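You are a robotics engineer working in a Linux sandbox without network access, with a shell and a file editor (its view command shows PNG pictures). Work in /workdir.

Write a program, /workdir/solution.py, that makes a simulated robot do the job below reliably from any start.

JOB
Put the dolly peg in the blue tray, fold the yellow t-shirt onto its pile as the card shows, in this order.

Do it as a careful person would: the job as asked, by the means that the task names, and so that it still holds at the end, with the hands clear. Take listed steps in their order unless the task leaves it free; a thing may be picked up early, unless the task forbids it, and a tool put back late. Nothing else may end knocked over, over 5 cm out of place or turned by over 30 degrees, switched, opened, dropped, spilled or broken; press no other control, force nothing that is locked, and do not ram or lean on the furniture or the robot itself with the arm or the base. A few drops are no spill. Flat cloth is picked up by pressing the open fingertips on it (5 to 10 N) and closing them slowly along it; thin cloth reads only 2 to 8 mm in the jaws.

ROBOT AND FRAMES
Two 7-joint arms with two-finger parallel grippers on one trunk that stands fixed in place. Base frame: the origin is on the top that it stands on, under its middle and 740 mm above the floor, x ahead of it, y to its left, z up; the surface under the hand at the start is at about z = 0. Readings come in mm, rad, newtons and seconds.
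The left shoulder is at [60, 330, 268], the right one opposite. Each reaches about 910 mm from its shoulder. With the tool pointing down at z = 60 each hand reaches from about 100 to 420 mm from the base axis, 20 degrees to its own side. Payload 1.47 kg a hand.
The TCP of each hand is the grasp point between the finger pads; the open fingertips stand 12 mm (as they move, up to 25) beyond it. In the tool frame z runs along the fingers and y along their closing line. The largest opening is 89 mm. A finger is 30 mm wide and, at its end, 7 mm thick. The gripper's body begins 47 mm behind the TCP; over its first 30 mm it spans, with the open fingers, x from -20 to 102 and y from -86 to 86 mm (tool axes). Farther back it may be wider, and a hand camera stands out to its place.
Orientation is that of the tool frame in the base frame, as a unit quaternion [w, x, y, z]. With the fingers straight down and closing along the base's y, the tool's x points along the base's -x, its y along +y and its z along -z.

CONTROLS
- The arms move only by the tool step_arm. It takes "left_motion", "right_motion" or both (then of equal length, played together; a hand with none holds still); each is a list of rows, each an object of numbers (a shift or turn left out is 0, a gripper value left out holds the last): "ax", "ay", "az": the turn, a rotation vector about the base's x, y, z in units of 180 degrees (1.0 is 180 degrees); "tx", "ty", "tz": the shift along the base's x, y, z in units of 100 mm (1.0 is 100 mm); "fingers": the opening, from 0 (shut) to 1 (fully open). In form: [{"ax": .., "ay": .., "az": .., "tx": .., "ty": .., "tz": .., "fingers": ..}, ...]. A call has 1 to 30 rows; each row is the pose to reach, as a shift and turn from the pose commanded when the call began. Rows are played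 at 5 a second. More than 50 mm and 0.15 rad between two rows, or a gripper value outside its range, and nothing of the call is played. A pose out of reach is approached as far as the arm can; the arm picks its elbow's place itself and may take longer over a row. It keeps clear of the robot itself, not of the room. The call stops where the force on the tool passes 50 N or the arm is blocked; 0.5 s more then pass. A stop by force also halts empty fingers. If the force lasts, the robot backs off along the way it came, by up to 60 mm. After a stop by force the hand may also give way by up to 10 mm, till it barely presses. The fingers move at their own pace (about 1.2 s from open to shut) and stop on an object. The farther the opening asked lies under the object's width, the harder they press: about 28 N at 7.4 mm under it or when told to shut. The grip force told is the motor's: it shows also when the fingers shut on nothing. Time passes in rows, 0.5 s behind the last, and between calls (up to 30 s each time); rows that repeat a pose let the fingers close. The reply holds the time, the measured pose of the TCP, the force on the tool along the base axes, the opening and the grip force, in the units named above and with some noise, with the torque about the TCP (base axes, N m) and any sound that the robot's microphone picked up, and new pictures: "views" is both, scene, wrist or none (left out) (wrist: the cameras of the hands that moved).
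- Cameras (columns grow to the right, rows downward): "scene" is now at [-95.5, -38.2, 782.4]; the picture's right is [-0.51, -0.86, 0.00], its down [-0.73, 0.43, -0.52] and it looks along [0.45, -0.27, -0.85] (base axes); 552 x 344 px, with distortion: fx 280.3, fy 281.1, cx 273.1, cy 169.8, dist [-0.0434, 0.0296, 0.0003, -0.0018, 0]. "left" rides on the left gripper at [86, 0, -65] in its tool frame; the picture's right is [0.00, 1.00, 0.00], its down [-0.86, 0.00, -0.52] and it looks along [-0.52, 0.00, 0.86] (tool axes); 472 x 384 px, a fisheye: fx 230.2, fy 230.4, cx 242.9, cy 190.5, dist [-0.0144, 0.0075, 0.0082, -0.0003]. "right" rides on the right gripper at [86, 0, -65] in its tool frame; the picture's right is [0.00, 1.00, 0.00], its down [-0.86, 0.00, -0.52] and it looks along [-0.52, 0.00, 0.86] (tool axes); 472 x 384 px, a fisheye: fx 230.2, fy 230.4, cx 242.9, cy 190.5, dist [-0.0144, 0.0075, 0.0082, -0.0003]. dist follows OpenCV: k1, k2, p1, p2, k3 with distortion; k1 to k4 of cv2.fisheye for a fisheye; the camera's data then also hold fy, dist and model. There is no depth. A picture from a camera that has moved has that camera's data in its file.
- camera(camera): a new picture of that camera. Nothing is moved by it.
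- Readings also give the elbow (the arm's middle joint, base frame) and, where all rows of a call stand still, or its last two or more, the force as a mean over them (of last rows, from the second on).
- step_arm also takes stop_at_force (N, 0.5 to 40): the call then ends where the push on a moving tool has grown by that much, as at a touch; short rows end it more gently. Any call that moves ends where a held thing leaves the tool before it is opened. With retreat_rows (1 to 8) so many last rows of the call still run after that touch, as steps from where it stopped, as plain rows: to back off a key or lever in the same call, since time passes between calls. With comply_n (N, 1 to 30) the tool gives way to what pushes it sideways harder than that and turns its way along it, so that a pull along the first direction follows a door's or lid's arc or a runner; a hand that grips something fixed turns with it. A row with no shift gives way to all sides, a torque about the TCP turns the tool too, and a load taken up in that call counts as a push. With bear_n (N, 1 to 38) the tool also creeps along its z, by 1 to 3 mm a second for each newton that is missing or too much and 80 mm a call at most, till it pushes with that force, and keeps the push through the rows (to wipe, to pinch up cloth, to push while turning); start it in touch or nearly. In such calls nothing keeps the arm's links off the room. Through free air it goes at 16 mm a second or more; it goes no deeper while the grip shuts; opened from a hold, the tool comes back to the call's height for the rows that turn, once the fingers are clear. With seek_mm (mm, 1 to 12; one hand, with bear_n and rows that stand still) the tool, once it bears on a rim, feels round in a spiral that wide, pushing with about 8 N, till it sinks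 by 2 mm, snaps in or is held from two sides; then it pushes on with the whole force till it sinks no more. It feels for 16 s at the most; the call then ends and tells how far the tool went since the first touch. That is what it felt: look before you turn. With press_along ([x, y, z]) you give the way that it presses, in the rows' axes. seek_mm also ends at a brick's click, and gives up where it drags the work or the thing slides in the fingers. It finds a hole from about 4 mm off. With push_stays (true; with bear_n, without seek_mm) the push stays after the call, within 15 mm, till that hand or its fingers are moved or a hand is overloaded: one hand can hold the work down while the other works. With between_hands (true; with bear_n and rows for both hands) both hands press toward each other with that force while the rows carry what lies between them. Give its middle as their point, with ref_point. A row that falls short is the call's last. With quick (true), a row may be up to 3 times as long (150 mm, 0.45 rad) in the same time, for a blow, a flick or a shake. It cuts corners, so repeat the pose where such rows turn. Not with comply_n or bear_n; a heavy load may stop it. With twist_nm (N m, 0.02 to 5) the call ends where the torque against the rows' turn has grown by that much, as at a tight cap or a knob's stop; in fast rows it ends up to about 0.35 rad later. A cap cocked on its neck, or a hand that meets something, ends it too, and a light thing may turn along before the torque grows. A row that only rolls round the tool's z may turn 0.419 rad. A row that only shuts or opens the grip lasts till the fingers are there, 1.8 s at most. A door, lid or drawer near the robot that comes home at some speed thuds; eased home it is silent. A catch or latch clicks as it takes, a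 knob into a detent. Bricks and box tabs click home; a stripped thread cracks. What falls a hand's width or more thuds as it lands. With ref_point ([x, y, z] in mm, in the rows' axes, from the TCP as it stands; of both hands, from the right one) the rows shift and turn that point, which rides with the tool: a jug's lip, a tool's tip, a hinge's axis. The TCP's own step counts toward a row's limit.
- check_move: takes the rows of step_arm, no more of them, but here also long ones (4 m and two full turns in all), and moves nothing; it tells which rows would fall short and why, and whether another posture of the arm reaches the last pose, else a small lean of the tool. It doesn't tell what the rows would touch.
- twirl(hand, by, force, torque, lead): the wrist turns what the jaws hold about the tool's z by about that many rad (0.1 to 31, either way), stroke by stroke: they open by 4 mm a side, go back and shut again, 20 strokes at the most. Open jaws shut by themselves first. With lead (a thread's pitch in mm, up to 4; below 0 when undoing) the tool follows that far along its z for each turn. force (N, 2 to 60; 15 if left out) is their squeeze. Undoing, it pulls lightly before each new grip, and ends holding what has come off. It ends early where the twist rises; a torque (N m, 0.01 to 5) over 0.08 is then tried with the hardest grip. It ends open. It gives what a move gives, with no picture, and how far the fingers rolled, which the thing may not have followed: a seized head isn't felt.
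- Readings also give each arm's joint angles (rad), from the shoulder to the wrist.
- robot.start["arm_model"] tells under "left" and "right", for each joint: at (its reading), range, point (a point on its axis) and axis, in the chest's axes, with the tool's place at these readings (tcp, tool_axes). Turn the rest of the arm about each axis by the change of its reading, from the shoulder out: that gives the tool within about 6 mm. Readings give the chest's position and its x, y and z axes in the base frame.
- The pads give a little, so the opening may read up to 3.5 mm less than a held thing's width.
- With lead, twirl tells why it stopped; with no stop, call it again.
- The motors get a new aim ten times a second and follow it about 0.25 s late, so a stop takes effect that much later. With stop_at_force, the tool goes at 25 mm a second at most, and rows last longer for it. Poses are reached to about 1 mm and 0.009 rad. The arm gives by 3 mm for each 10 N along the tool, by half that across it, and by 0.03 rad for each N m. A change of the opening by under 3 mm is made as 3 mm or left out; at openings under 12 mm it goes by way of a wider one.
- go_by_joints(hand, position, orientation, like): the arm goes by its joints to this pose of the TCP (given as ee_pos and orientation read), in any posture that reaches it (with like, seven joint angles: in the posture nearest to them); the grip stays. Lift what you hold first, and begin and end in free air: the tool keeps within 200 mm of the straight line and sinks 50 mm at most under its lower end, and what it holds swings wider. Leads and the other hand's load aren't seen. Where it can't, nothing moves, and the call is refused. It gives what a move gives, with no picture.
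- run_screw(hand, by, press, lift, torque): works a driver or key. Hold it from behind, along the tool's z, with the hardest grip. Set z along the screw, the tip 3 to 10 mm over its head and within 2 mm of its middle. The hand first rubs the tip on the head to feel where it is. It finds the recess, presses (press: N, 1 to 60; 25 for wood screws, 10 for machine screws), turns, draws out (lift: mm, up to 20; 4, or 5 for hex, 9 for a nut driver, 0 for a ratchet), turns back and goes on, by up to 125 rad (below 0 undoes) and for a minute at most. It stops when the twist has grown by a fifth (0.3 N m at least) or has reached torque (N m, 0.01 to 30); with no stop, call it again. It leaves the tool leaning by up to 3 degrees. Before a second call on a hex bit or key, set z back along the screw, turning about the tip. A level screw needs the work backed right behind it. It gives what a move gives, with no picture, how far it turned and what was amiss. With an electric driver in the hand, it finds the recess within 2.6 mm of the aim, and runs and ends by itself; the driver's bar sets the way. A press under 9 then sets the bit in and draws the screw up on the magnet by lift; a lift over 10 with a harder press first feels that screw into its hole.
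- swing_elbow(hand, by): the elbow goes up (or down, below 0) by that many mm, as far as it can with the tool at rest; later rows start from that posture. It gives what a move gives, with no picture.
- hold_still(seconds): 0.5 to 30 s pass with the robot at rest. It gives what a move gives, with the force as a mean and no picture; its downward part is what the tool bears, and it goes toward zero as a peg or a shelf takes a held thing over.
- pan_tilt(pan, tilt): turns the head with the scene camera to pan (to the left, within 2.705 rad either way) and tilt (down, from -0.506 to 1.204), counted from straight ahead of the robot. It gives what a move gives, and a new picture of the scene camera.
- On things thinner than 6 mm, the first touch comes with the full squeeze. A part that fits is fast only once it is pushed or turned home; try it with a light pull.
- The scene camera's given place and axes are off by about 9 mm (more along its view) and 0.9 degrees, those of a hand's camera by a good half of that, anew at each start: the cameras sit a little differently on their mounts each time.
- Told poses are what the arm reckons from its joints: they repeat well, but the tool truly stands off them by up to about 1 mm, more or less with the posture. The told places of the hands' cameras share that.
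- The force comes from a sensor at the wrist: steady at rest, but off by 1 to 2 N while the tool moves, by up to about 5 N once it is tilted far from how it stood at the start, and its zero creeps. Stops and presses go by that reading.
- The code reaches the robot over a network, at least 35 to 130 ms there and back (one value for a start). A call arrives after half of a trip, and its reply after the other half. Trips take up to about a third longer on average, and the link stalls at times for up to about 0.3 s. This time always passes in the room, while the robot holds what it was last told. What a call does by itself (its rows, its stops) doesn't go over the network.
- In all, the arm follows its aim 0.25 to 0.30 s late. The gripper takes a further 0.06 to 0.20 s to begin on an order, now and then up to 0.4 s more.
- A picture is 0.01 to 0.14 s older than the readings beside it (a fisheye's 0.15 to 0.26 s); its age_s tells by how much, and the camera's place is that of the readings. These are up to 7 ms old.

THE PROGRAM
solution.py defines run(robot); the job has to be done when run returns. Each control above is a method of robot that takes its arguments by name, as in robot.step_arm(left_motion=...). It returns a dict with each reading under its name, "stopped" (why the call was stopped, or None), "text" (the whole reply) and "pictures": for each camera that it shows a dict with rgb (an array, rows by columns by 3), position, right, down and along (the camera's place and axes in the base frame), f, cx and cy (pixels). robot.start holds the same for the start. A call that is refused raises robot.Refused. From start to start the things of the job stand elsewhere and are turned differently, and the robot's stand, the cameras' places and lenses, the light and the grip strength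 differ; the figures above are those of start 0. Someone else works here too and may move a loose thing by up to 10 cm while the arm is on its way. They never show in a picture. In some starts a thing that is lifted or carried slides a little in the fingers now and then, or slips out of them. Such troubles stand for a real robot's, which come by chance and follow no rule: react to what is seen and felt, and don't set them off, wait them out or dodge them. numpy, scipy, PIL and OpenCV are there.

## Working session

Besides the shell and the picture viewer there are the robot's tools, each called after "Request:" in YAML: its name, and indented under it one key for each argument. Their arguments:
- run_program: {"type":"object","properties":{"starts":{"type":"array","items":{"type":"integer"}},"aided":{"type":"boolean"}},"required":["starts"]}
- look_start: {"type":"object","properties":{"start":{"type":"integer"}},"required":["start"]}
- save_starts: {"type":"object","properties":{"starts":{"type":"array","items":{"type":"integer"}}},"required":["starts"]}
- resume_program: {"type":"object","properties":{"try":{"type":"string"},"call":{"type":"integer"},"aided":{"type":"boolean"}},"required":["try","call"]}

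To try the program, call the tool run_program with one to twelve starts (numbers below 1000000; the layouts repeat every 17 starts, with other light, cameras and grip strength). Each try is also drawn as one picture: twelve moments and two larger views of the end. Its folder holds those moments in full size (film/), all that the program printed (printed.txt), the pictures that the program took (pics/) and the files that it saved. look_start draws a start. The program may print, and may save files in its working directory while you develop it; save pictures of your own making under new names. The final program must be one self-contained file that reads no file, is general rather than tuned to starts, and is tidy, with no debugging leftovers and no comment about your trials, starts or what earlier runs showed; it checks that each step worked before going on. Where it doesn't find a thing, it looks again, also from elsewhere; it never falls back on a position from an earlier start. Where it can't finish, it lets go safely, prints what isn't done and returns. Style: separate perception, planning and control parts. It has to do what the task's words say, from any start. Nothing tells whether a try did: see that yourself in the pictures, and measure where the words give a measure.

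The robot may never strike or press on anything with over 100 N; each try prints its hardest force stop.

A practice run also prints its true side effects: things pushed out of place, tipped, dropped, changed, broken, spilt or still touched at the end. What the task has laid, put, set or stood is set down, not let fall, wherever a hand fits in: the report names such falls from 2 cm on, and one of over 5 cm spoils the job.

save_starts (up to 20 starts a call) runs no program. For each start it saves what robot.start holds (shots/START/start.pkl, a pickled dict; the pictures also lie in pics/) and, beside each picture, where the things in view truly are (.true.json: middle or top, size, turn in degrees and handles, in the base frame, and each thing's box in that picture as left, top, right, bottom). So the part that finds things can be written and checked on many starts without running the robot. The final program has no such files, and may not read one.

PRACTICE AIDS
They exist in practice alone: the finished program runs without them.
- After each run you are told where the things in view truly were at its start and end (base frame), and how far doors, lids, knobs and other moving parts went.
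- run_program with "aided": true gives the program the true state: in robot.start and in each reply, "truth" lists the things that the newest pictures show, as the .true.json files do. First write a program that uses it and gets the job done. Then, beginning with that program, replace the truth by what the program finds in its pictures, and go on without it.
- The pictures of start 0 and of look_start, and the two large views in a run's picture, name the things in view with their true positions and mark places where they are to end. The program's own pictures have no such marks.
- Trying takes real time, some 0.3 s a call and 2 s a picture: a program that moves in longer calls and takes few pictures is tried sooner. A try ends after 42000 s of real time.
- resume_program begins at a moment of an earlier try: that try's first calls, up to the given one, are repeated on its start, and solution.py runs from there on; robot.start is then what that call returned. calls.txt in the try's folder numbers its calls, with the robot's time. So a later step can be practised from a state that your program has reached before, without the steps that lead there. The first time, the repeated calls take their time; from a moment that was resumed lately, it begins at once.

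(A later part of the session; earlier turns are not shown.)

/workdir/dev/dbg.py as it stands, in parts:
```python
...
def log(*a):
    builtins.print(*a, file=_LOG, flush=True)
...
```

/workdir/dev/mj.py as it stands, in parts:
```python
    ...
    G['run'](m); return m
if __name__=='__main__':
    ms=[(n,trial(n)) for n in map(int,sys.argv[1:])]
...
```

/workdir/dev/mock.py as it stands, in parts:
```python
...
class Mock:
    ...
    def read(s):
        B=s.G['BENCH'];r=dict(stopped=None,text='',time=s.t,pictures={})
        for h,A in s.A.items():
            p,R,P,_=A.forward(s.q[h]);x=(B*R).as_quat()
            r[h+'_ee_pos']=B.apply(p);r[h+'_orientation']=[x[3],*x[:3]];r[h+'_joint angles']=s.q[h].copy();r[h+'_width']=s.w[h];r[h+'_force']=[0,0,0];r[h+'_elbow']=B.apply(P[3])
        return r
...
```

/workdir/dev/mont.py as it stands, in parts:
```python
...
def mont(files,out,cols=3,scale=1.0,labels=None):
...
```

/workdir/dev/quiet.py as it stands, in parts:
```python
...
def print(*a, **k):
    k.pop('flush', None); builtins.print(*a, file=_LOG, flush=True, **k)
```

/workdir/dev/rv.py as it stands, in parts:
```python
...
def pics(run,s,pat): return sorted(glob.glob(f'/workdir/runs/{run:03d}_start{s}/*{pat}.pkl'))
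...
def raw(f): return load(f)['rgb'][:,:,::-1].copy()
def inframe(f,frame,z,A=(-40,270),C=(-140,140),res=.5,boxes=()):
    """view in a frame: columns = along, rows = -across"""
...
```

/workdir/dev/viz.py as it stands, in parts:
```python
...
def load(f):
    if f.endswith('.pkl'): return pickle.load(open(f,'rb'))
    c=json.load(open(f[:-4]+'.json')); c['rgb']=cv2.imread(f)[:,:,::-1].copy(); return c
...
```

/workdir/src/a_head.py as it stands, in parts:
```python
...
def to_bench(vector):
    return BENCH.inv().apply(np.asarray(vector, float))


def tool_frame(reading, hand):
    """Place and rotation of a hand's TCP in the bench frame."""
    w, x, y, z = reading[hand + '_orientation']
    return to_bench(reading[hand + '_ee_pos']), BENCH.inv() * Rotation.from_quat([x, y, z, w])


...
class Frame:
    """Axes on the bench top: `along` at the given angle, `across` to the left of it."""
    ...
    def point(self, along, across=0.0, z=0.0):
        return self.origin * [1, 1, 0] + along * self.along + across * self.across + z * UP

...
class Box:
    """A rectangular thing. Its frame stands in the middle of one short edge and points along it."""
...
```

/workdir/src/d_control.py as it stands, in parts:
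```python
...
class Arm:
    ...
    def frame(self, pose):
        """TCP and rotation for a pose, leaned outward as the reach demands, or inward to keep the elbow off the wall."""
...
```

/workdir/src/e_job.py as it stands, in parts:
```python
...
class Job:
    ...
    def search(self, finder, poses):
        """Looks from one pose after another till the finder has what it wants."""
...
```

View /workdir/dev/m1.png

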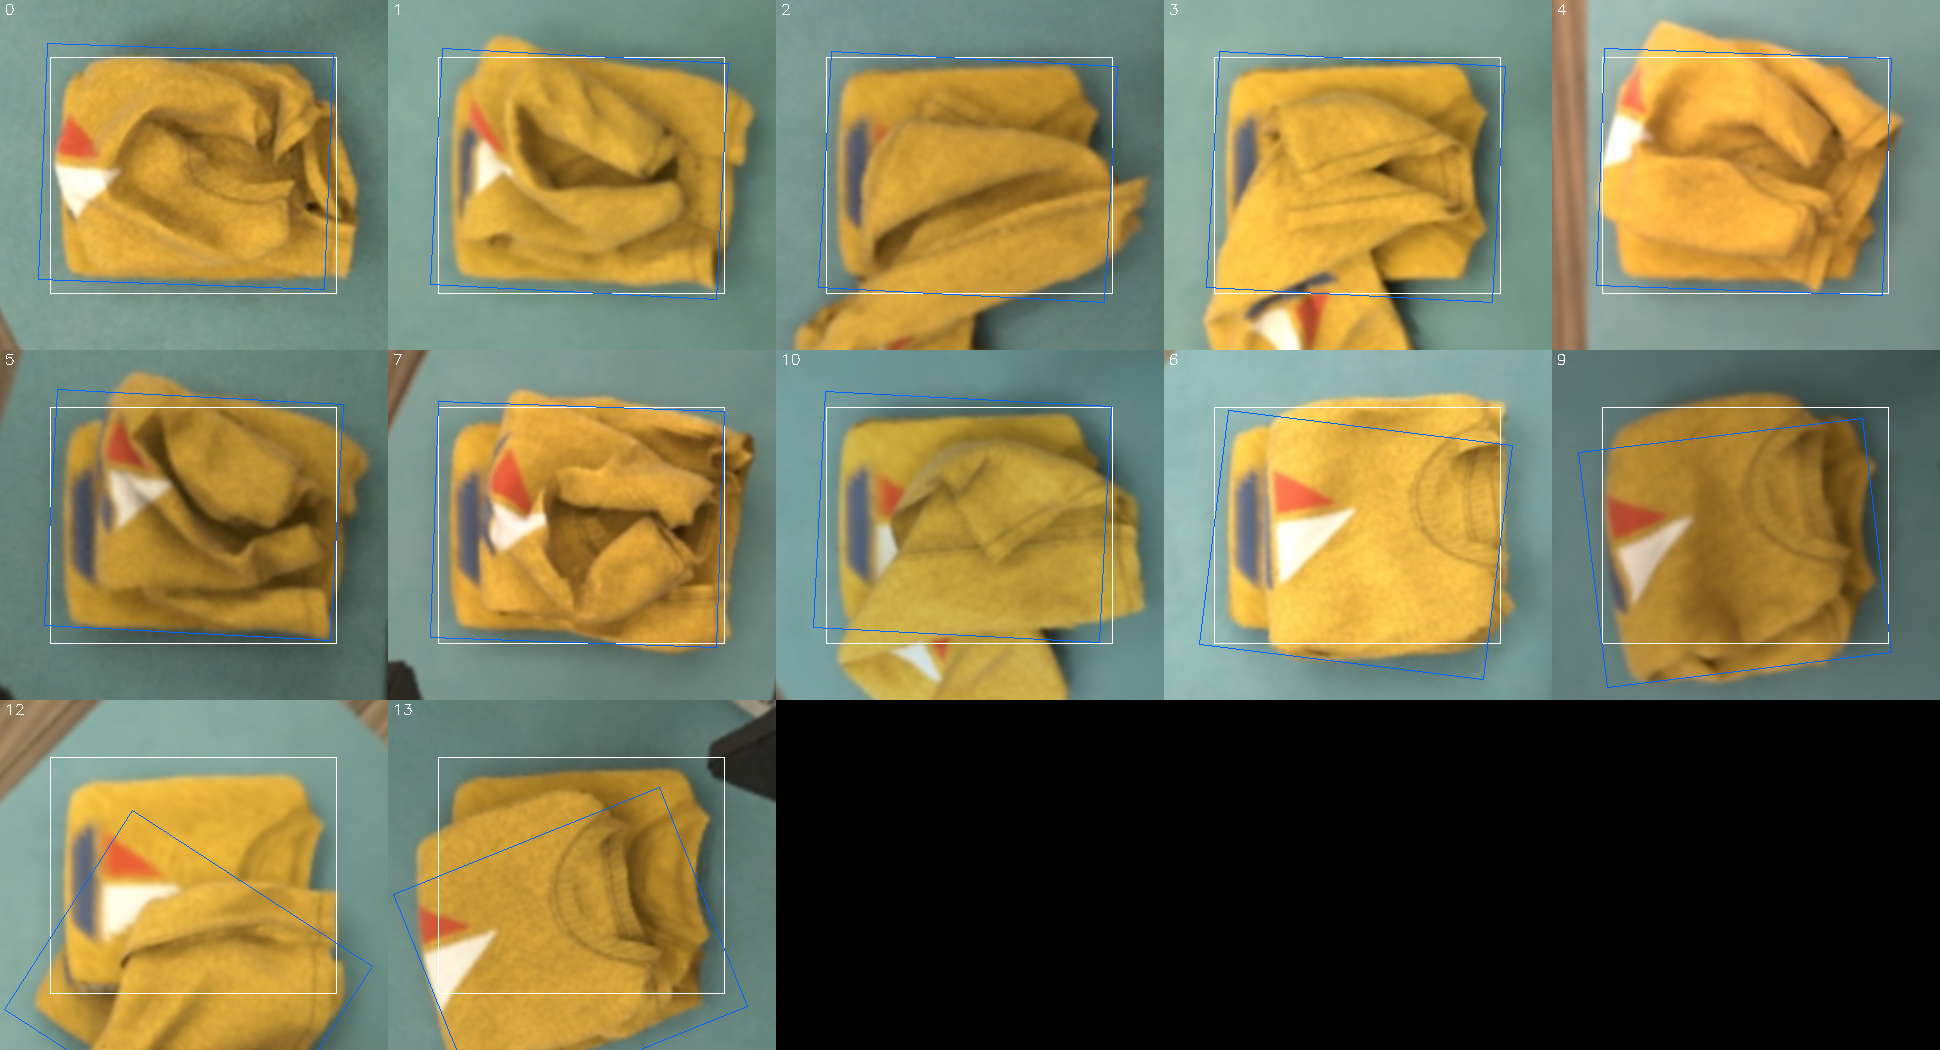

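```bash
cd /workdir/dev; cat rv.py pv.py t3.py t4.py; ls ../runs/017_start6/*.pkl | xargs -n1 basename | tr '\n' ' '; sed -n '/== flip/,$p' ../runs/017_start6/log.txt | cut -c1-200
```

```text
from pv import *
def pics(run,s,pat): return sorted(glob.glob(f'/workdir/runs/{run:03d}_start{s}/*{pat}.pkl'))
def P_(f):
    c=load(f); return Picture(c,c['mount'] if c['mount'] is not None else Z)
def grid(im,X,Y,step=50):
    o=im.copy()
    for x in range(-500,1500,step): cv2.line(o,(x-X[0],0),(x-X[0],o.shape[0]),(255,255,255),1)
    for y in range(-500,1500,step): cv2.line(o,(0,Y[1]-1-y),(o.shape[1],Y[1]-1-y),(255,255,255),1)
    return cv2.addWeighted(im,.88,o,.12,0)
def top(f,z=4,X=(230,800),Y=(-50,400),**k): return grid(show(P_(f),z,X,Y,**k),X,Y)
def raw(f): return load(f)['rgb'][:,:,::-1].copy()
def inframe(f,frame,z,A=(-40,270),C=(-140,140),res=.5,boxes=()):
    """view in a frame: columns = along, rows = -across"""
    a,c=np.meshgrid(np.arange(*A,res),np.arange(C[1],C[0],-res))
    pts=frame.origin[:2]+a[...,None]*frame.along[:2]+c[...,None]*frame.across[:2]
    im=P_(f).colours(pts,z).clip(0,255).astype('u1')[:,:,::-1].copy()
    for b,col in boxes:
        l=frame.local(b.corners); cv2.polylines(im,[np.rint(np.c_[(l[:,0]-A[0])/res,(C[1]-l[:,1])/res]).astype('i4')],True,col,1)
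    return im
from viz import *
import mock
G=mock.source('a_head.py','b_percept.py'); globals().update({k:v for k,v in G.items() if not k.startswith('__')})
Z=np.zeros(6)
def B(b): return b if isinstance(b,str) else '%s a%.1f L%.0f W%.0f'%(b.middle[:2].round(),b.frame.angle%360,b.length,b.width)
def tryit(f):
    try: return f()
    except Trouble as e: return str(e)
def show(pic,z,X=(-50,1200),Y=(-250,450),masks=None,polys=(),pts=()):
    grid=np.stack(np.meshgrid(*map(np.arange,MAP_SIZE)),-1)+MAP_ORIGIN
    im=pic.colours(grid,z).clip(0,255).astype('u1')[:,:,::-1].copy()
    for m,c in masks or []:
        cv2.drawContours(im,cv2.findContours(m.astype('u1'),cv2.RETR_LIST,cv2.CHAIN_APPROX_NONE)[0],-1,c,1)
    for p in polys: cv2.polylines(im,[np.rint(np.asarray(p)[:,:2]-MAP_ORIGIN).astype('i4')],True,(255,0,255),1)
    for p in pts: cv2.circle(im,tuple(int(v) for v in np.rint(np.asarray(p)[:2]-MAP_ORIGIN)),4,(0,0,255),1)
    return im[Y[0]+250:Y[1]+250,X[0]+50:X[1]+50][::-1].copy()
from rv import *
ims=[];lab=[]
for s in (0,3,4,9,13,14):
    fs=pics(13,s,'_flip*')
    for f in (fs[0],fs[2],fs[3],fs[4],fs[5]): ims.append(raw(f)); lab.append('%d %s'%(s,f.split('/')[-1][:2]))
mont(ims,'m1.png',5,.75,lab)
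from rv import *
import re
ims=[];lab=[]
for run,ss in((13,(0,3,4,9,13,14)),(14,(0,1,2,4,5,13))):
  for s in ss:
    L=open(f'/workdir/runs/{run:03d}_start{s}/log.txt').read()
    m=re.search(r'== flip Box\(F\((\d+),(-?\d+) a([-\d.]+)\) mid \[.*?\] L(\d+) W(\d+)',L);e=Box(Frame(np.array([float(m[1]),float(m[2]),0]),float(m[3])),float(m[4]),float(m[5]),14)
    f=pics(run,s,'_flip')[0];p=find_packet(P_(f),e,None)
    im=inframe(f,p.frame,14,A=(-20,260),C=(-120,120),res=.7,boxes=[(p,(255,255,255))])
    for a,c in((p.ends[1],0),(p.ends[0],p.sides[0]+22),(p.ends[0]-24,p.sides[1])): cv2.circle(im,(int((a+20)/.7),int((120-c)/.7)),4,(0,0,255),1)
    ims.append(im);lab.append(f'{run}/{s} L{p.length:.0f} {p.ends[0]:.0f} {p.ends[1]:.0f}')
mont(ims,'m1.png',4,1,lab)
01_calibrate.pkl 02_calibrate.pkl 03_calibrate.pkl 04_calibrate.pkl 05_calibrate.pkl 06_stow_peg.pkl 07_stow_peg.pkl 08_stow_peg.pkl 09_stow_peg.pkl 10_stow_peg.pkl 11_stow_peg.pkl 12_stow_peg.pkl 13_stow_peg.pkl 14_turn_over.pkl 15_fold_side.pkl 16_fold_hem.pkl 17_flip.pkl 18_flip_right.pkl 19_flip_left.pkl 20_flip_right.pkl 21_flip_left.pkl 22_flip_right.pkl 23_flip_left.pkl 24_flip_right.pkl 25_flip_left.pkl 26_flip_right.pkl 27_flip_left.pkl 28_flip_right.pkl 29_flip_left.pkl 30_stack.pkl 31_stack.pkl 32_stack.pkl 33_stack.pkl 34_stack_right.pkl 35_stack_left.pkl 36_stack_right.pkl 37_stack_left.pkl 38_stack_right.pkl 39_stack_left.pkl 40_stack_right.pkl 41_stack_left.pkl 42_stack_right.pkl 43_stack_left.pkl 44_stack_right.pkl 45_stack_left.pkl 46_stack_right.pkl 47_stack_left.pkl 48_stack.pkl == flip Box(F(338,164 a-15.4) mid [458. 131.] L250 W191 top14)
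  jump #101 t=171.3 real=2690 l [201 480 249] F[0 0 0] w17.8 q7=-0.48 eY285 | r [459 136 169] F[0 0 0] w18.1 q7=-0.24 eY-218
  step #102 t=173.0 real=2694 l [201 480 249] F[0 0 0] w17.8 q7=-0.48 eY285 | r [459 136 169] F[0 0 0] w88.8 q7=-0.24 eY-218
    pic 17_flip #104
      truth [[548, 59, 10], [566, 139, 6], [457, 78, 10], [491, 192, 5], [564, 110, 2]] top 44.0
    find_packet -> Box(F(356,154 a-16.2) mid [463. 123.] L223 W196 top14) ends [209. 214.] sides [-100.   98.]
  jump #105 t=178.3 real=2705 l [201 480 249] F[0 0 0] w17.8 q7=-0.48 eY285 | r [517  26 116] F[0 0 0] w88.8 q7=2.66 eY-209
  jump #106 t=182.8 real=2712 l [556 179 120] F[0 0 0] w17.8 q7=2.84 eY238 | r [517  26 116] F[0 0 0] w88.8 q7=2.66 eY-209
  step #107 t=184.0 real=2727 l [557 179  14] F[0 0 0] w48.1 q7=2.86 eY237 | r [517  26   8] F[0 0 2] w48.1 q7=2.68 eY-163
    pic 18_flip_right #108
      truth [[547, 57, 7], [566, 139, 5], [457, 78, 9], [491, 192, 4], [564, 110, 2]] top 35.0
    pic 19_flip_left #109
      truth [[547, 57, 7], [566, 139, 5], [457, 78, 9], [491, 192, 4], [564, 110, 2]] top 35.0
  bear #110 t=185.5 real=2777 l [556 178  11] F[-2  0  6] w48.5 q7=2.86 eY238 | r [517  27   6] F[-2  0  7] w48.5 q7=2.67 eY-160
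       torque l [20.  4. -4.] tilt 4.4 z 11.3 r [-19.   1.  -4.] tilt 0.2 z 6.3
  bear #111 t=186.4 real=2808 l [557 179   7] F[-1  1  7] w48.5 q7=2.76 eY259 | r [518  27   3] F[-1  0  7] w48.5 q7=2.44 eY-154
       torque l [20. 12. -4.] tilt -4.0 z 7.3 r [-17.   3.  -4.] tilt 6.8 z 3.4
  bear #112 t=187.7 real=2858 l [556 177   8] F[-2  0  7] w34.8 q7=2.74 eY266 | r [518  27   4] F[-1  2  9] w36.3 q7=2.39 eY-154
       torque l [20.  9. -8.] tilt -7.5 z 7.9 r [-23.  -4.  -4.] tilt 8.3 z 4.4
  bear #113 t=189.0 real=2924 l [557 177   8] F[-3 -1  8] w25.9 q7=2.72 eY270 | r [518  28   5] F[ 0  4 10] w23.7 q7=2.30 eY-151
       torque l [17.  6. -9.] tilt -9.4 z 8.3 r [-14.  -1.  -3.] tilt 11.5 z 5.3
  bear #114 t=190.6 real=3006 l [557 177   9] F[-3 -1  8] w15.9 q7=2.69 eY279 | r [519  28   5] F[1 1 8] w15.9 q7=2.23 eY-148
       torque l [ 15.   6. -11.] tilt -13.8 z 8.7 r [-5. -2. -1.] tilt 15.2 z 5.1
  bear #115 t=191.9 real=3075 l [556 175   9] F[-3 -1  9] w7.0 q7=2.69 eY280 | r [518  28   6] F[ 0  4 11] w7.0 q7=2.18 eY-146
       torque l [ 19.   9. -10.] tilt -14.9 z 9.0 r [-7. -2. -3.] tilt 17.8 z 6.0
  step #116 t=193.2 real=3163 l [554 180  27] F[-4 -3  0] w6.7 q7=2.85 eY238 | r [517  26  26] F[ 4  3 -1] w6.3 q7=2.67 eY-175
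    pic 20_flip_right #117
      truth [[540, 52, 55], [567, 154, 25], [483, 80, 10], [501, 191, 12], [556, 117, 31]] top 56.0
    pic 21_flip_left #118
      truth [[540, 52, 55], [567, 154, 25], [483, 80, 10], [501, 191, 12], [556, 117, 31]] top 56.0
    HELD flip {'right': 6.3, 'left': 6.7}
  step #119 t=196.5 real=3473 l [472 200 202] F[-4 -2  0] w6.3 q7=1.38 eY299 | r [429  53 204] F[ 4  3 -1] w6.3 q7=2.78 eY-231
    pic 22_flip_right #120
      truth [[453, 84, 224], [465, 171, 188], [430, 156, 111], [479, 202, 152], [479, 136, 203]] top 228.0
    pic 23_flip_left #121
      truth [[453, 84, 224], [466, 172, 189], [435, 153, 110], [479, 201, 153], [478, 137, 204]] top 228.0
  step #122 t=199.2 real=3670 l [548 337 207] F[ 1 -3  0] w5.9 q7=2.43 eY318 | r [674 254 201] F[-1  3  0] w6.3 q7=1.51 eY-67
    pic 24_flip_right #123
      truth [[658, 286, 228], [571, 322, 191], [575, 293, 104], [549, 350, 151], [610, 327, 204]] top 230.0
    pic 25_flip_left #124
      truth [[658, 286, 227], [571, 322, 191], [573, 292, 105], [548, 349, 151], [610, 327, 204]] top 230.0
  step #125 t=202.1 real=3797 l [427 141  30] F[ 1 -4  0] w5.9 q7=2.73 eY252 | r [555  59  25] F[-1  4  0] w6.3 q7=1.39 eY-147
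    pic 26_flip_right #126
      truth [[538, 91, 52], [450, 127, 14], [513, 180, 5], [451, 188, 19], [484, 127, 40]] top 54.0
    pic 27_flip_left #127
      truth [[538, 91, 52], [450, 127, 13], [513, 180, 5], [451, 188, 19], [484, 127, 40]] top 54.0
  step #128 t=204.5 real=3881 l [411 124 106] F[0 0 0] w24.1 q7=2.75 eY250 | r [544  42 105] F[0 0 0] w24.4 q7=1.36 eY-200
    pic 28_flip_right #129
      truth [[484, 45, 13], [436, 112, 9], [509, 181, 5], [448, 186, 26], [453, 88, 15]] top 43.0
    pic 29_flip_left #130
      truth [[484, 45, 13], [436, 112, 9], [509, 181, 5], [448, 186, 26], [453, 88, 15]] top 43.0
  jump #131 t=209.0 real=3903 l [200 480 250] F[0 0 0] w24.1 q7=-0.47 eY285 | r [544  42 104] F[0 0 0] w24.4 q7=1.36 eY-199
  jump #132 t=211.8 real=3911 l [230 360 137] F[0 0 0] w24.1 q7=1.30 eY272 | r [544  42 104] F[0 0 0] w24.4 q7=1.36 eY-199
  step #133 t=213.6 real=3915 l [230 360 138] F[0 0 0] w88.8 q7=1.30 eY271 | r [544  42 104] F[0 0 0] w24.4 q7=1.36 eY-199
== stack Box(F(589,259 a238.0) mid [530. 165.] L223 W196 top14) ends [209. 214.] sides [-100.   98.]
  jump #134 t=216.8 real=3925 l [230 360 138] F[0 0 0] w88.8 q7=1.30 eY271 | r [675 150 280] F[0 0 0] w24.4 q7=-0.87 eY-127
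  step #135 t=218.8 real=3931 l [230 360 138] F[0 0 0] w88.8 q7=1.30 eY271 | r [675 150 280] F[0 0 0] w88.8 q7=-0.87 eY-127
    pic 30_stack #137
      truth [[484, 45, 13], [436, 112, 9], [509, 181, 5], [448, 186, 26], [453, 88, 15]] top 43.0
    find_printed -> Box(F(909,205 a-62.1) mid [963. 103.] L230 W183 top35) [928.9 153.7   0. ]
  jump #138 t=222.3 real=3942 l [230 360 138] F[0 0 0] w88.8 q7=1.30 eY271 | r [871 205 277] F[ 1 -1  0] w88.8 q7=0.27 eY-90
    pic 31_stack #140
      truth [[484, 45, 13], [436, 112, 9], [509, 181, 5], [448, 186, 26], [453, 88, 15]] top 43.0
  jump #141 t=224.6 real=3950 l [230 360 138] F[0 0 0] w88.8 q7=1.30 eY272 | r [922  85 277] F[1 0 0] w88.8 q7=-0.01 eY-127
    pic 32_stack #143
      truth [[484, 45, 13], [436, 112, 9], [509, 181, 5], [448, 186, 26], [453, 88, 15]] top 43.0
    find_printed -> Box(F(915,198 a-61.9) mid [968.  99.] L225 W179 top35) [926.6 154.6   0. ]
    find_printed -> Box(F(919,190 a-61.7) mid [970.  94.] L218 W179 top35) [926.8 154.5   0. ]
    height_of -> 34.458018443653984
    find_printed -> Box(F(918,191 a-61.8) mid [970.  94.] L220 W181 top31) [926.5 155.    0. ]
  jump #144 t=227.7 real=3959 l [230 360 138] F[0 0 0] w88.8 q7=1.30 eY271 | r [531 170 169] F[0 0 0] w88.8 q7=-0.27 eY-161
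    pic 33_stack #146
      truth [[484, 45, 13], [436, 112, 9], [509, 181, 5], [448, 186, 26], [453, 88, 15]] top 43.0
    find_folded -> Box(F(527,245 a246.6) mid [485. 148.] L213 W203 top14)
  jump #147 t=230.0 real=3966 l [230 360 138] F[0 0 0] w88.8 q7=1.30 eY271 | r [563 114 115] F[0 0 0] w88.8 q7=-0.35 eY-161
  step #148 t=231.7 real=3989 l [230 360 138] F[0 0 0] w88.8 q7=1.30 eY271 | r [563 114   9] F[0 0 3] w44.4 q7=-0.34 eY-110
    pic 34_stack_right #149
      truth [[484, 45, 13], [436, 112, 9], [509, 181, 5], [448, 186, 25], [454, 88, 14]] top 43.0
    pic 35_stack_left #150
      truth [[484, 45, 13], [436, 112, 9], [509, 181, 5], [448, 186, 25], [454, 88, 14]] top 43.0
  bear #151 t=233.2 real=4017 l [230 360 138] F[0 0 0] w88.8 q7=1.30 eY271 | r [563 115   8] F[-1  1  8] w44.8 q7=-0.35 eY-110
       torque l [ 3. -1. -1.] tilt 0.1 z 138.0 r [23. -4. -2.] tilt -0.0 z 7.7
  bear #152 t=234.0 real=4034 l [230 360 138] F[0 0 0] w88.8 q7=1.30 eY271 | r [563 115   4] F[-1  1  8] w44.8 q7=-0.58 eY-110
       torque l [ 4. -1. -0.] tilt 0.1 z 138.0 r [12. -9. -2.] tilt -8.2 z 4.2
  bear #153 t=234.8 real=4048 l [230 360 138] F[0 0 0] w88.8 q7=1.30 eY271 | r [563 115   4] F[-1  1  8] w44.4 q7=-0.58 eY-110
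       torque l [ 4. -2. -0.] tilt 0.1 z 138.0 r [  7. -10.  -0.] tilt -8.2 z 4.3
  bear #154 t=236.1 real=4075 l [230 360 138] F[0 0 0] w88.8 q7=1.30 eY271 | r [565 115   5] F[0 1 8] w33.3 q7=-0.65 eY-110
       torque l [ 4.  0. -0.] tilt 0.1 z 138.0 r [ 1. -7. -1.] tilt -10.8 z 5.4
  bear #155 t=237.4 real=4105 l [230 360 138] F[0 0 0] w88.8 q7=1.30 eY271 | r [565 115   6] F[-1  1 11] w22.6 q7=-0.72 eY-111
       torque l [ 4. -2. -0.] tilt 0.1 z 138.0 r [ -5. -14.   1.] tilt -14.4 z 6.0
  bear #156 t=238.7 real=4150 l [230 360 138] F[0 0 0] w88.8 q7=1.30 eY271 | r [565 115   6] F[-1  1  9] w14.4 q7=-0.81 eY-111
       torque l [ 2. -2. -0.] tilt 0.1 z 138.0 r [ -6. -17.   2.] tilt -20.0 z 6.2
  bear #157 t=239.8 real=4191 l [230 360 138] F[0 0 0] w88.8 q7=1.30 eY271 | r [564 115   7] F[-2  2 10] w7.0 q7=-0.81 eY-112
       torque l [ 3. -1.  0.] tilt 0.1 z 138.0 r [ 1. -9. -2.] tilt -20.1 z 6.9
  step #158 t=241.0 real=4226 l [230 360 138] F[0 0 0] w88.8 q7=1.30 eY271 | r [562 111  25] F[0 0 0] w6.7 q7=-0.33 eY-121
    pic 36_stack_right #159
      truth [[496, 37, 10], [447, 105, 9], [521, 173, 5], [461, 175, 25], [471, 74, 6]] top 50.0
    pic 37_stack_left #160
      truth [[496, 37, 10], [447, 105, 9], [521, 173, 5], [461, 175, 25], [471, 74, 6]] top 50.0
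    HELD stack {'right': 6.7}
  step #161 t=242.9 real=4274 l [230 360 138] F[0 0 0] w88.8 q7=1.30 eY271 | r [724   4  30] F[0 1 0] w6.7 q7=-0.68 eY-125
    pic 38_stack_right #162
      truth [[655, -66, 9], [610, 3, 9], [687, 68, 5], [627, 74, 24], [631, -29, 6]] top 55.0
    pic 39_stack_left #163
      truth [[655, -66, 9], [610, 3, 9], [687, 68, 5], [627, 74, 25], [631, -29, 6]] top 55.0
  step #164 t=244.6 real=4317 l [230 360 138] F[0 0 0] w88.8 q7=1.30 eY271 | r [838 -18  95] F[ 0  0 -1] w6.7 q7=-0.96 eY-127
    pic 40_stack_right #165
      truth [[795, -103, 58], [764, -54, 9], [822, 28, 18], [763, 21, 24], [788, -80, 26]] top 119.0
    pic 41_stack_left #166
      truth [[796, -103, 58], [764, -54, 9], [822, 28, 18], [763, 21, 24], [788, -80, 26]] top 119.0
  step #167 t=246.1 real=4364 l [230 360 138] F[0 0 0] w88.8 q7=1.30 eY271 | r [918   4  95] F[0 0 0] w6.7 q7=-1.18 eY-114
    pic 42_stack_right #168
      truth [[900, -88, 58], [854, -55, 11], [879, 40, 24], [826, 14, 24], [887, -69, 27]] top 119.0
    pic 43_stack_left #169
      truth [[900, -88, 58], [854, -55, 11], [878, 40, 24], [826, 14, 24], [887, -70, 27]] top 119.0
  step #170 t=248.5 real=4447 l [230 360 138] F[0 0 0] w88.8 q7=1.30 eY271 | r [1048  136   65] F[ 0 -1  1] w6.3 q7=-1.62 eY-84
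    pic 44_stack_right #171
      truth [[1086, 42, 48], [1015, 23, 50], [981, 117, 46], [955, 72, 63], [1054, 37, 48]] top 87.0
    pic 45_stack_left #172
      truth [[1086, 42, 48], [1016, 22, 51], [981, 117, 46], [955, 72, 63], [1054, 37, 48]] top 87.0
  step #173 t=251.1 real=4502 l [230 360 138] F[0 0 0] w88.8 q7=1.30 eY271 | r [1063  144  147] F[ 1 -1  1] w23.7 q7=-1.61 eY-87
    pic 46_stack_right #174
      truth [[1097, 47, 52], [1017, 21, 50], [982, 118, 46], [957, 73, 61], [1061, 37, 51]] top 84.0
    pic 47_stack_left #175
      truth [[1097, 47, 52], [1017, 21, 50], [982, 118, 46], [957, 73, 61], [1061, 37, 51]] top 84.0
  jump #176 t=253.8 real=4513 l [230 360 138] F[0 0 0] w88.8 q7=1.30 eY271 | r [928  77 277] F[ 1 -1  0] w23.7 q7=-0.01 eY-127
  step #177 t=255.6 real=4518 l [230 360 138] F[0 0 0] w88.8 q7=1.30 eY271 | r [928  77 277] F[ 1 -1  0] w88.8 q7=-0.01 eY-126
    pic 48_stack #179
      truth [[1097, 47, 52], [1017, 21, 50], [982, 118, 46], [957, 73, 61], [1061, 37, 51]] top 84.0
    find_printed -> Box(F(922,188 a-50.6) mid [993. 100.] L225 W204 top54) [945.7 160.6   0. ]
```

```bash
cd /workdir/dev; cat > t6.py <<'EOF'
from rv import *
import re
def lb(L,st,fn):
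    m=re.search(r'Box\(F\((\d+),(-?\d+) a([-\d.]+)\) mid \[.*?\] L(\d+) W(\d+)',L[L.index('== '+st):].split(fn+' ->')[1]);return Box(Frame(np.array([float(m[1]),float(m[2]),0]),float(m[3])),float(m[4]),float(m[5]))
if __name__=='__main__':
  run=int(sys.argv[1]);ims=[];lab=[]
  for s in map(int,sys.argv[2:]):
    L=open(f'/workdir/runs/{run:03d}_start{s}/log.txt').read()
    b=lb(L,'fold_hem','find_folded');p=lb(L,'flip','find_packet');q=lb(L,'stack','find_folded')
    ims+=[inframe(pics(run,s,'_fold_hem')[0],Frame(b.frame.point(170),b.frame.angle),6,A=(-30,290),C=(-140,140),res=.7),inframe(pics(run,s,'_flip')[0],p.frame,14,A=(-30,290),C=(-140,140),res=.7,boxes=[(p,(255,255,255))]),inframe(pics(run,s,'_stack')[-2],q.frame,14,A=(-30,290),C=(-140,140),res=.7,boxes=[(q,(255,255,255))])];lab+=[str(s),'C','F']
  mont(ims,'m1.png',3,1,lab)
EOF
python3 t6.py 17 6 9 12 13
```

```text
(no output)
```

View /workdir/dev/m1.png

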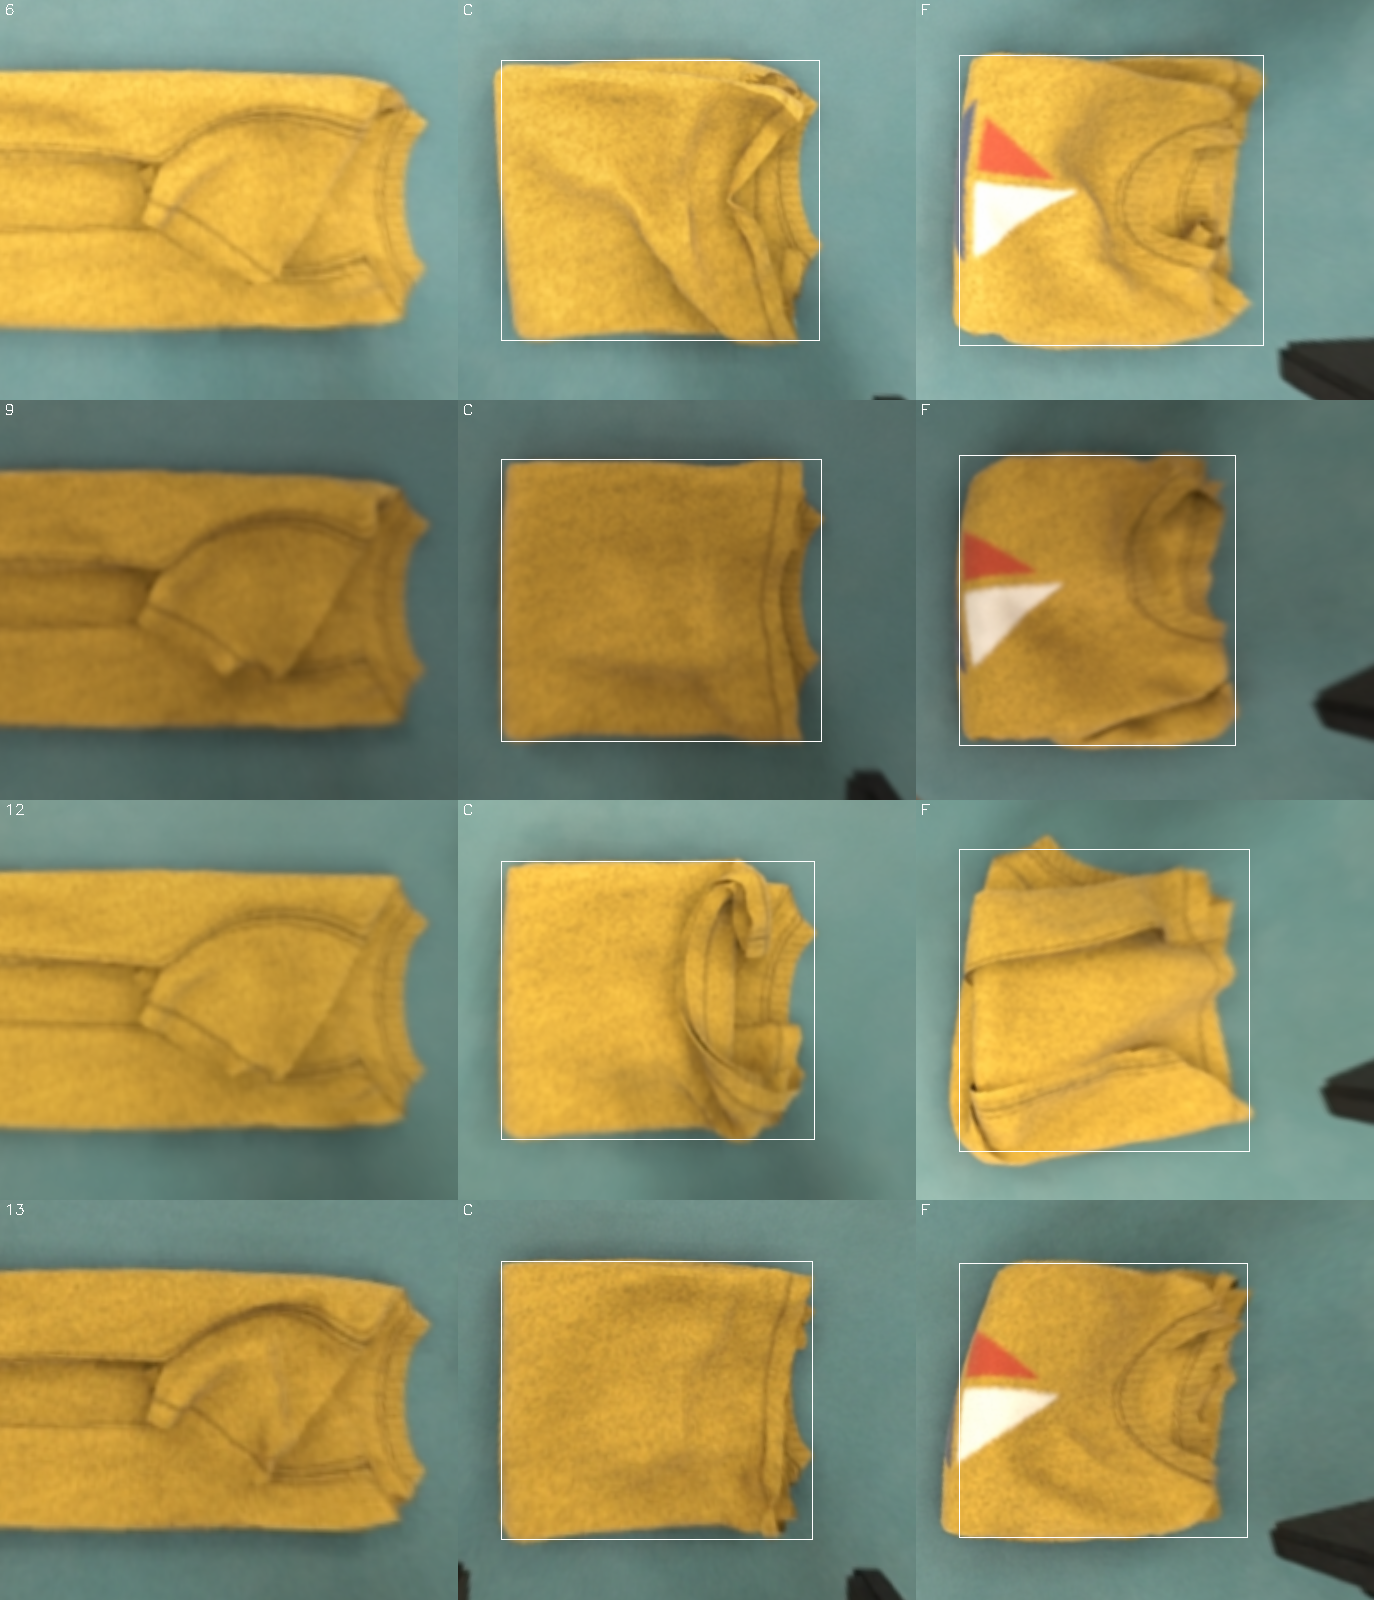

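```bash
cd /workdir/dev; cat > t7.py <<'EOF'
from rv import *
run=int(sys.argv[1]);ims=[];lab=[]
for s in map(int,sys.argv[2:]):
    fs=pics(run,s,'_stack_*')
    for f in fs:
        c=load(f);o=[]
        for t in c['truth']:
            if 'folded' in t['name']: o.append('%s a%.0f'%(to_bench(t['centre']).round(),t['yaw']+135))
        print(s,f.split('/')[-1],tool_frame(c['reading'],'right')[0].round(),*o)
    for f in [f for f in fs if 'left' in f][2:7]:
        im=raw(f);ims.append(cv2.resize(im[40:232,118:354],None,fx=1.6,fy=1.6,interpolation=cv2.INTER_CUBIC));lab.append(str(s))
mont(ims,'m1.png',5,1,lab)
EOF
python3 t7.py 17 6 9 13
```

```text
Traceback (most recent call last):
  File "/workdir/dev/t7.py", line 9, in <module>
    print(s,f.split('/')[-1],tool_frame(c['reading'],'right')[0].round(),*o)
                             ~~~~~~~~~~^^^^^^^^^^^^^^^^^^^^^^
  File "a_head.py", line 54, in tool_frame
KeyError: 'right_orientation'
```

```bash
cd /workdir/dev; sed -i "s/tool_frame(c\['reading'\],'right')\[0\].round(),//" t7.py; python3 t7.py 17 6 9 13;  grep -A60 "HELD stack" ../runs/017_start13/log.txt | cut -c1-160 | grep -v left
```

```text
6 34_stack_right.pkl [969.  94.  31.] a298 [968.  97.  10.] a295
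6 35_stack_left.pkl [969.  94.  31.] a298 [968.  97.  10.] a295
6 36_stack_right.pkl [969.  94.  31.] a298 [968.  97.  10.] a295
6 37_stack_left.pkl [969.  94.  31.] a298 [968.  97.  10.] a295
6 38_stack_right.pkl [969.  94.  31.] a298 [968.  97.  10.] a295
6 39_stack_left.pkl [969.  94.  31.] a298 [968.  97.  10.] a295
6 40_stack_right.pkl [969.  94.  31.] a298 [968.  97.  10.] a295
6 41_stack_left.pkl [969.  94.  31.] a298 [968.  97.  10.] a295
6 42_stack_right.pkl [969.  94.  31.] a298 [968.  97.  10.] a295
6 43_stack_left.pkl [969.  94.  31.] a298 [968.  97.  10.] a295
6 44_stack_right.pkl [989. 112.  31.] a305 [975. 104.  10.] a298
6 45_stack_left.pkl [989. 112.  31.] a305 [975. 104.  10.] a298
6 46_stack_right.pkl [989. 112.  31.] a305 [975. 104.  10.] a298
6 47_stack_left.pkl [989. 112.  31.] a305 [975. 104.  10.] a298
9 34_stack_right.pkl [945. 100.  31.] a246 [953. 102.  10.] a243
9 35_stack_left.pkl [945. 100.  31.] a246 [953. 102.  10.] a243
9 36_stack_right.pkl [945. 100.  31.] a246 [953. 102.  10.] a243
9 37_stack_left.pkl [945. 100.  31.] a246 [953. 102.  10.] a243
9 38_stack_right.pkl [945. 100.  31.] a246 [953. 102.  10.] a243
9 39_stack_left.pkl [945. 100.  31.] a246 [953. 102.  10.] a243
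9 40_stack_right.pkl [945. 100.  31.] a246 [953. 102.  10.] a243
9 41_stack_left.pkl [945. 100.  31.] a246 [953. 102.  10.] a243
9 42_stack_right.pkl [945. 100.  31.] a246 [953. 102.  10.] a243
9 43_stack_left.pkl [945. 100.  31.] a246 [953. 102.  10.] a243
9 44_stack_right.pkl [969.  82.  31.] a236 [955. 101.  10.] a243
9 45_stack_left.pkl [969.  82.  31.] a236 [955. 101.  10.] a243
9 46_stack_right.pkl [969.  82.  31.] a236 [955. 101.  10.] a243
9 47_stack_left.pkl [969.  82.  31.] a236 [955. 101.  10.] a243
13 34_stack_right.pkl [890. 112.  31.] a238 [897. 114.  10.] a235
13 35_stack_left.pkl [890. 112.  31.] a238 [897. 114.  10.] a235
13 36_stack_right.pkl [890. 112.  31.] a238 [897. 114.  10.] a235
13 37_stack_left.pkl [890. 112.  31.] a238 [897. 114.  10.] a235
13 38_stack_right.pkl [890. 112.  31.] a238 [897. 114.  10.] a235
13 39_stack_left.pkl [890. 112.  31.] a238 [897. 114.  10.] a235
13 40_stack_right.pkl [890. 112.  31.] a238 [897. 114.  10.] a235
13 41_stack_left.pkl [890. 112.  31.] a238 [897. 114.  10.] a235
13 42_stack_right.pkl [890. 112.  31.] a238 [897. 114.  10.] a235
13 43_stack_left.pkl [890. 112.  31.] a238 [897. 114.  10.] a235
13 44_stack_right.pkl [923.  59.  31.] a213 [897. 114.  10.] a235
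13 45_stack_left.pkl [923.  59.  31.] a213 [897. 114.  10.] a235
13 46_stack_right.pkl [923.  59.  31.] a213 [897. 114.  10.] a235
13 47_stack_left.pkl [923.  59.  31.] a213 [897. 114.  10.] a235
    HELD stack {'right': 8.2}
  step #162 t=244.6 real=4322 l [230 360 139] F[ 0  0 -1] w88.9 q7=1.31 eY274 | r [651 134  29] F[0 0 0] w8.2 q7=-0.62 eY-97
    pic 38_stack_right #163
      truth [[612, 58, 15], [564, 51, 12], [616, 175, 19], [549, 151, 25], [597, 64, 6]] top 62.0
      truth [[612, 59, 15], [564, 51, 12], [616, 175, 19], [549, 151, 25], [597, 64, 6]] top 62.0
  step #165 t=246.5 real=4384 l [230 360 139] F[0 0 0] w88.9 q7=1.31 eY274 | r [732 189  97] F[0 0 0] w8.2 q7=-0.96 eY-77
    pic 40_stack_right #166
      truth [[730, 106, 63], [723, 99, 13], [711, 224, 44], [668, 181, 27], [726, 111, 47]] top 129.0
      truth [[729, 107, 64], [723, 99, 13], [711, 224, 45], [668, 181, 27], [725, 110, 47]] top 130.0
  step #168 t=248.1 real=4423 l [230 360 139] F[0 0 0] w88.9 q7=1.31 eY274 | r [812 206  97] F[0 0 0] w8.2 q7=-1.04 eY-52
    pic 42_stack_right #169
      truth [[793, 126, 70], [772, 113, 20], [791, 241, 44], [737, 204, 29], [787, 127, 56]] top 131.0
      truth [[793, 126, 70], [772, 113, 20], [791, 241, 44], [737, 204, 29], [786, 127, 56]] top 131.0
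  step #171 t=251.0 real=4504 l [230 360 139] F[0 0 0] w88.9 q7=1.31 eY274 | r [964  68  67] F[0 1 0] w8.2 q7=-0.68 eY-91
    pic 44_stack_right #172
      truth [[891, 48, 66], [839, 76, 48], [964, 129, 58], [892, 148, 60], [880, 55, 58]] top 100.0
      truth [[891, 48, 66], [839, 76, 48], [964, 129, 58], [893, 149, 60], [880, 55, 58]] top 100.0
  step #174 t=254.5 real=4571 l [230 360 139] F[0 0 0] w88.9 q7=1.31 eY274 | r [978  59 146] F[0 0 0] w24.2 q7=-0.69 eY-98
    pic 46_stack_right #175
      truth [[895, 45, 65], [839, 76, 48], [964, 132, 58], [892, 150, 60], [881, 52, 60]] top 81.0
      truth [[895, 45, 65], [839, 76, 48], [964, 132, 58], [892, 150, 60], [881, 52, 60]] top 81.0
  jump #177 t=256.6 real=4577 l [230 360 139] F[0 0 0] w88.9 q7=1.31 eY274 | r [851  92 277] F[-1  0  1] w24.2 q7=-0.02 eY-144
  step #178 t=258.4 real=4580 l [230 360 139] F[ 0  0 -1] w88.9 q7=1.31 eY274 | r [851  92 277] F[-1  1  1] w88.9 q7=-0.01 eY-143
    pic 48_stack #180
      truth [[895, 45, 65], [839, 76, 48], [964, 132, 58], [892, 150, 60], [881, 52, 60]] top 81.0
    find_printed -> Box(F(992,178 a-130.7) mid [912.  85.] L245 W218 top57) [968.3 170.6   0. ]
```

View /workdir/dev/m1.png

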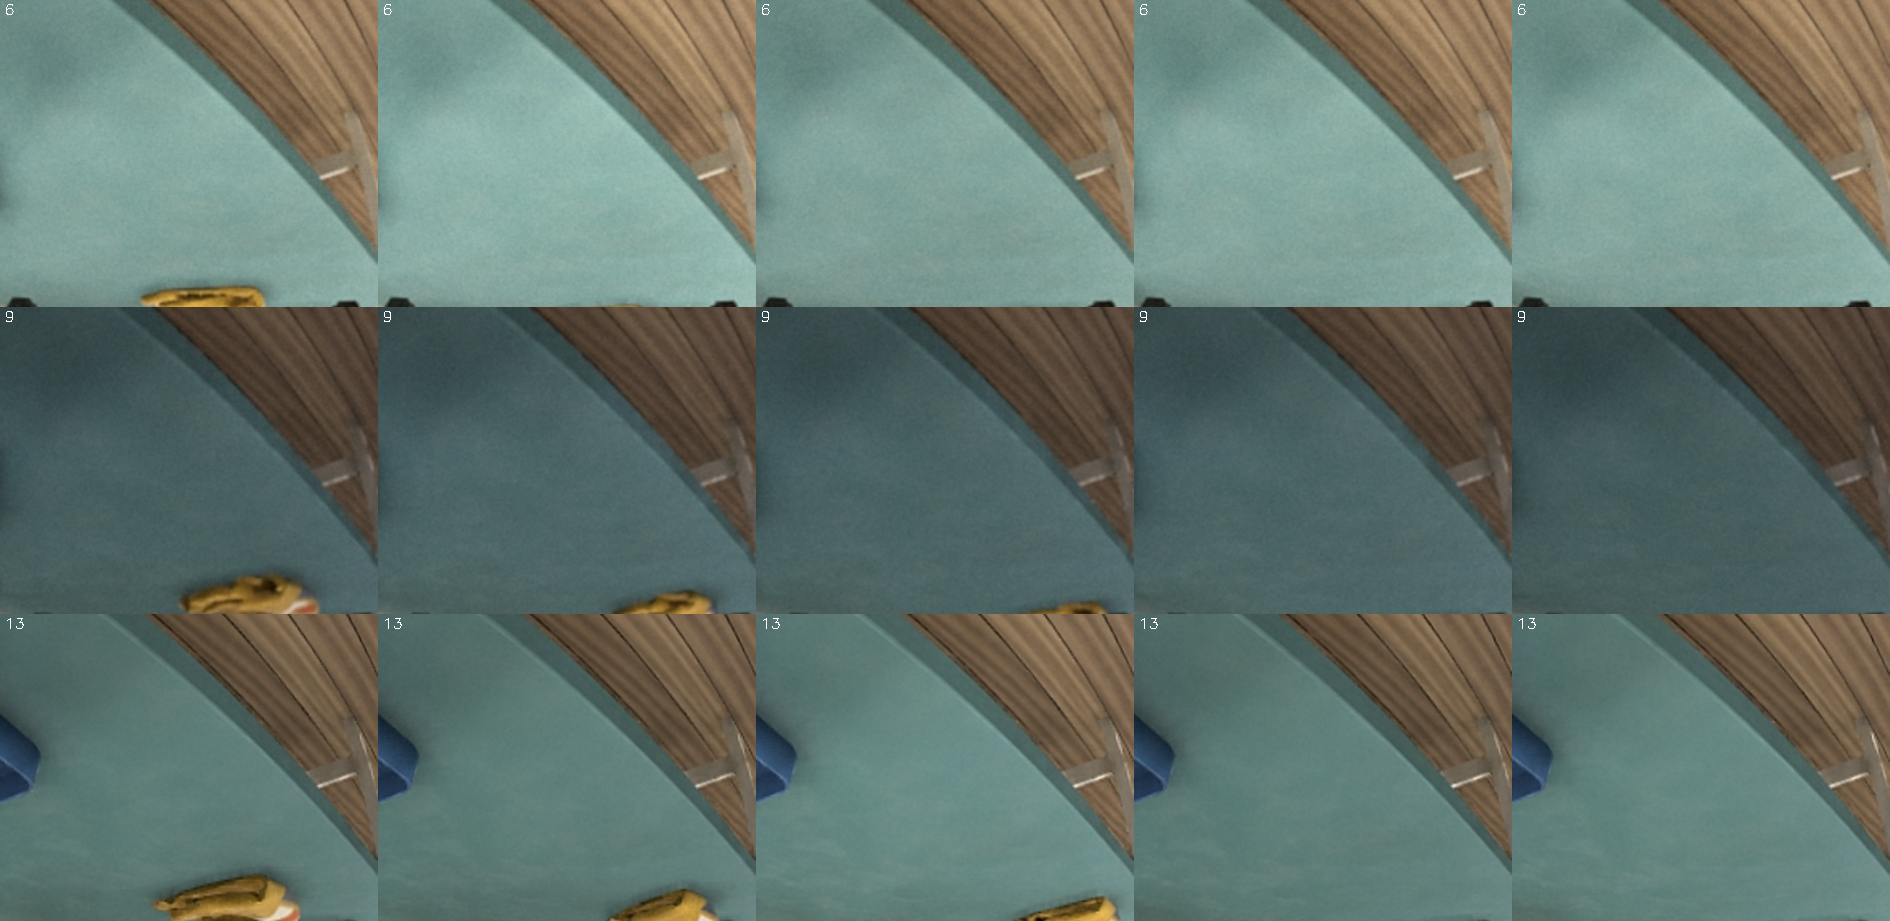

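```bash
cd /workdir/dev; python3 - <<'EOF'
from rv import *
ims=[];lab=[]
for s in (6,9,13):
    fs=pics(17,s,'_stack_*')
    for f in [f for f in fs if 'left' in f][1:6]:
        im=raw(f);ims.append(cv2.resize(im[205:384,110:330],None,fx=1.75,fy=1.75,interpolation=cv2.INTER_CUBIC)[::-1,::-1].copy());lab.append(str(s))
    for f in [f for f in fs if 'right' in f][1:6]:
        ims.append(cv2.resize(raw(f),ims[0].shape[1::-1]));lab.append(str(s))
mont(ims,'m1.png',5,1,lab)
EOF
```

```text
(no output)
```

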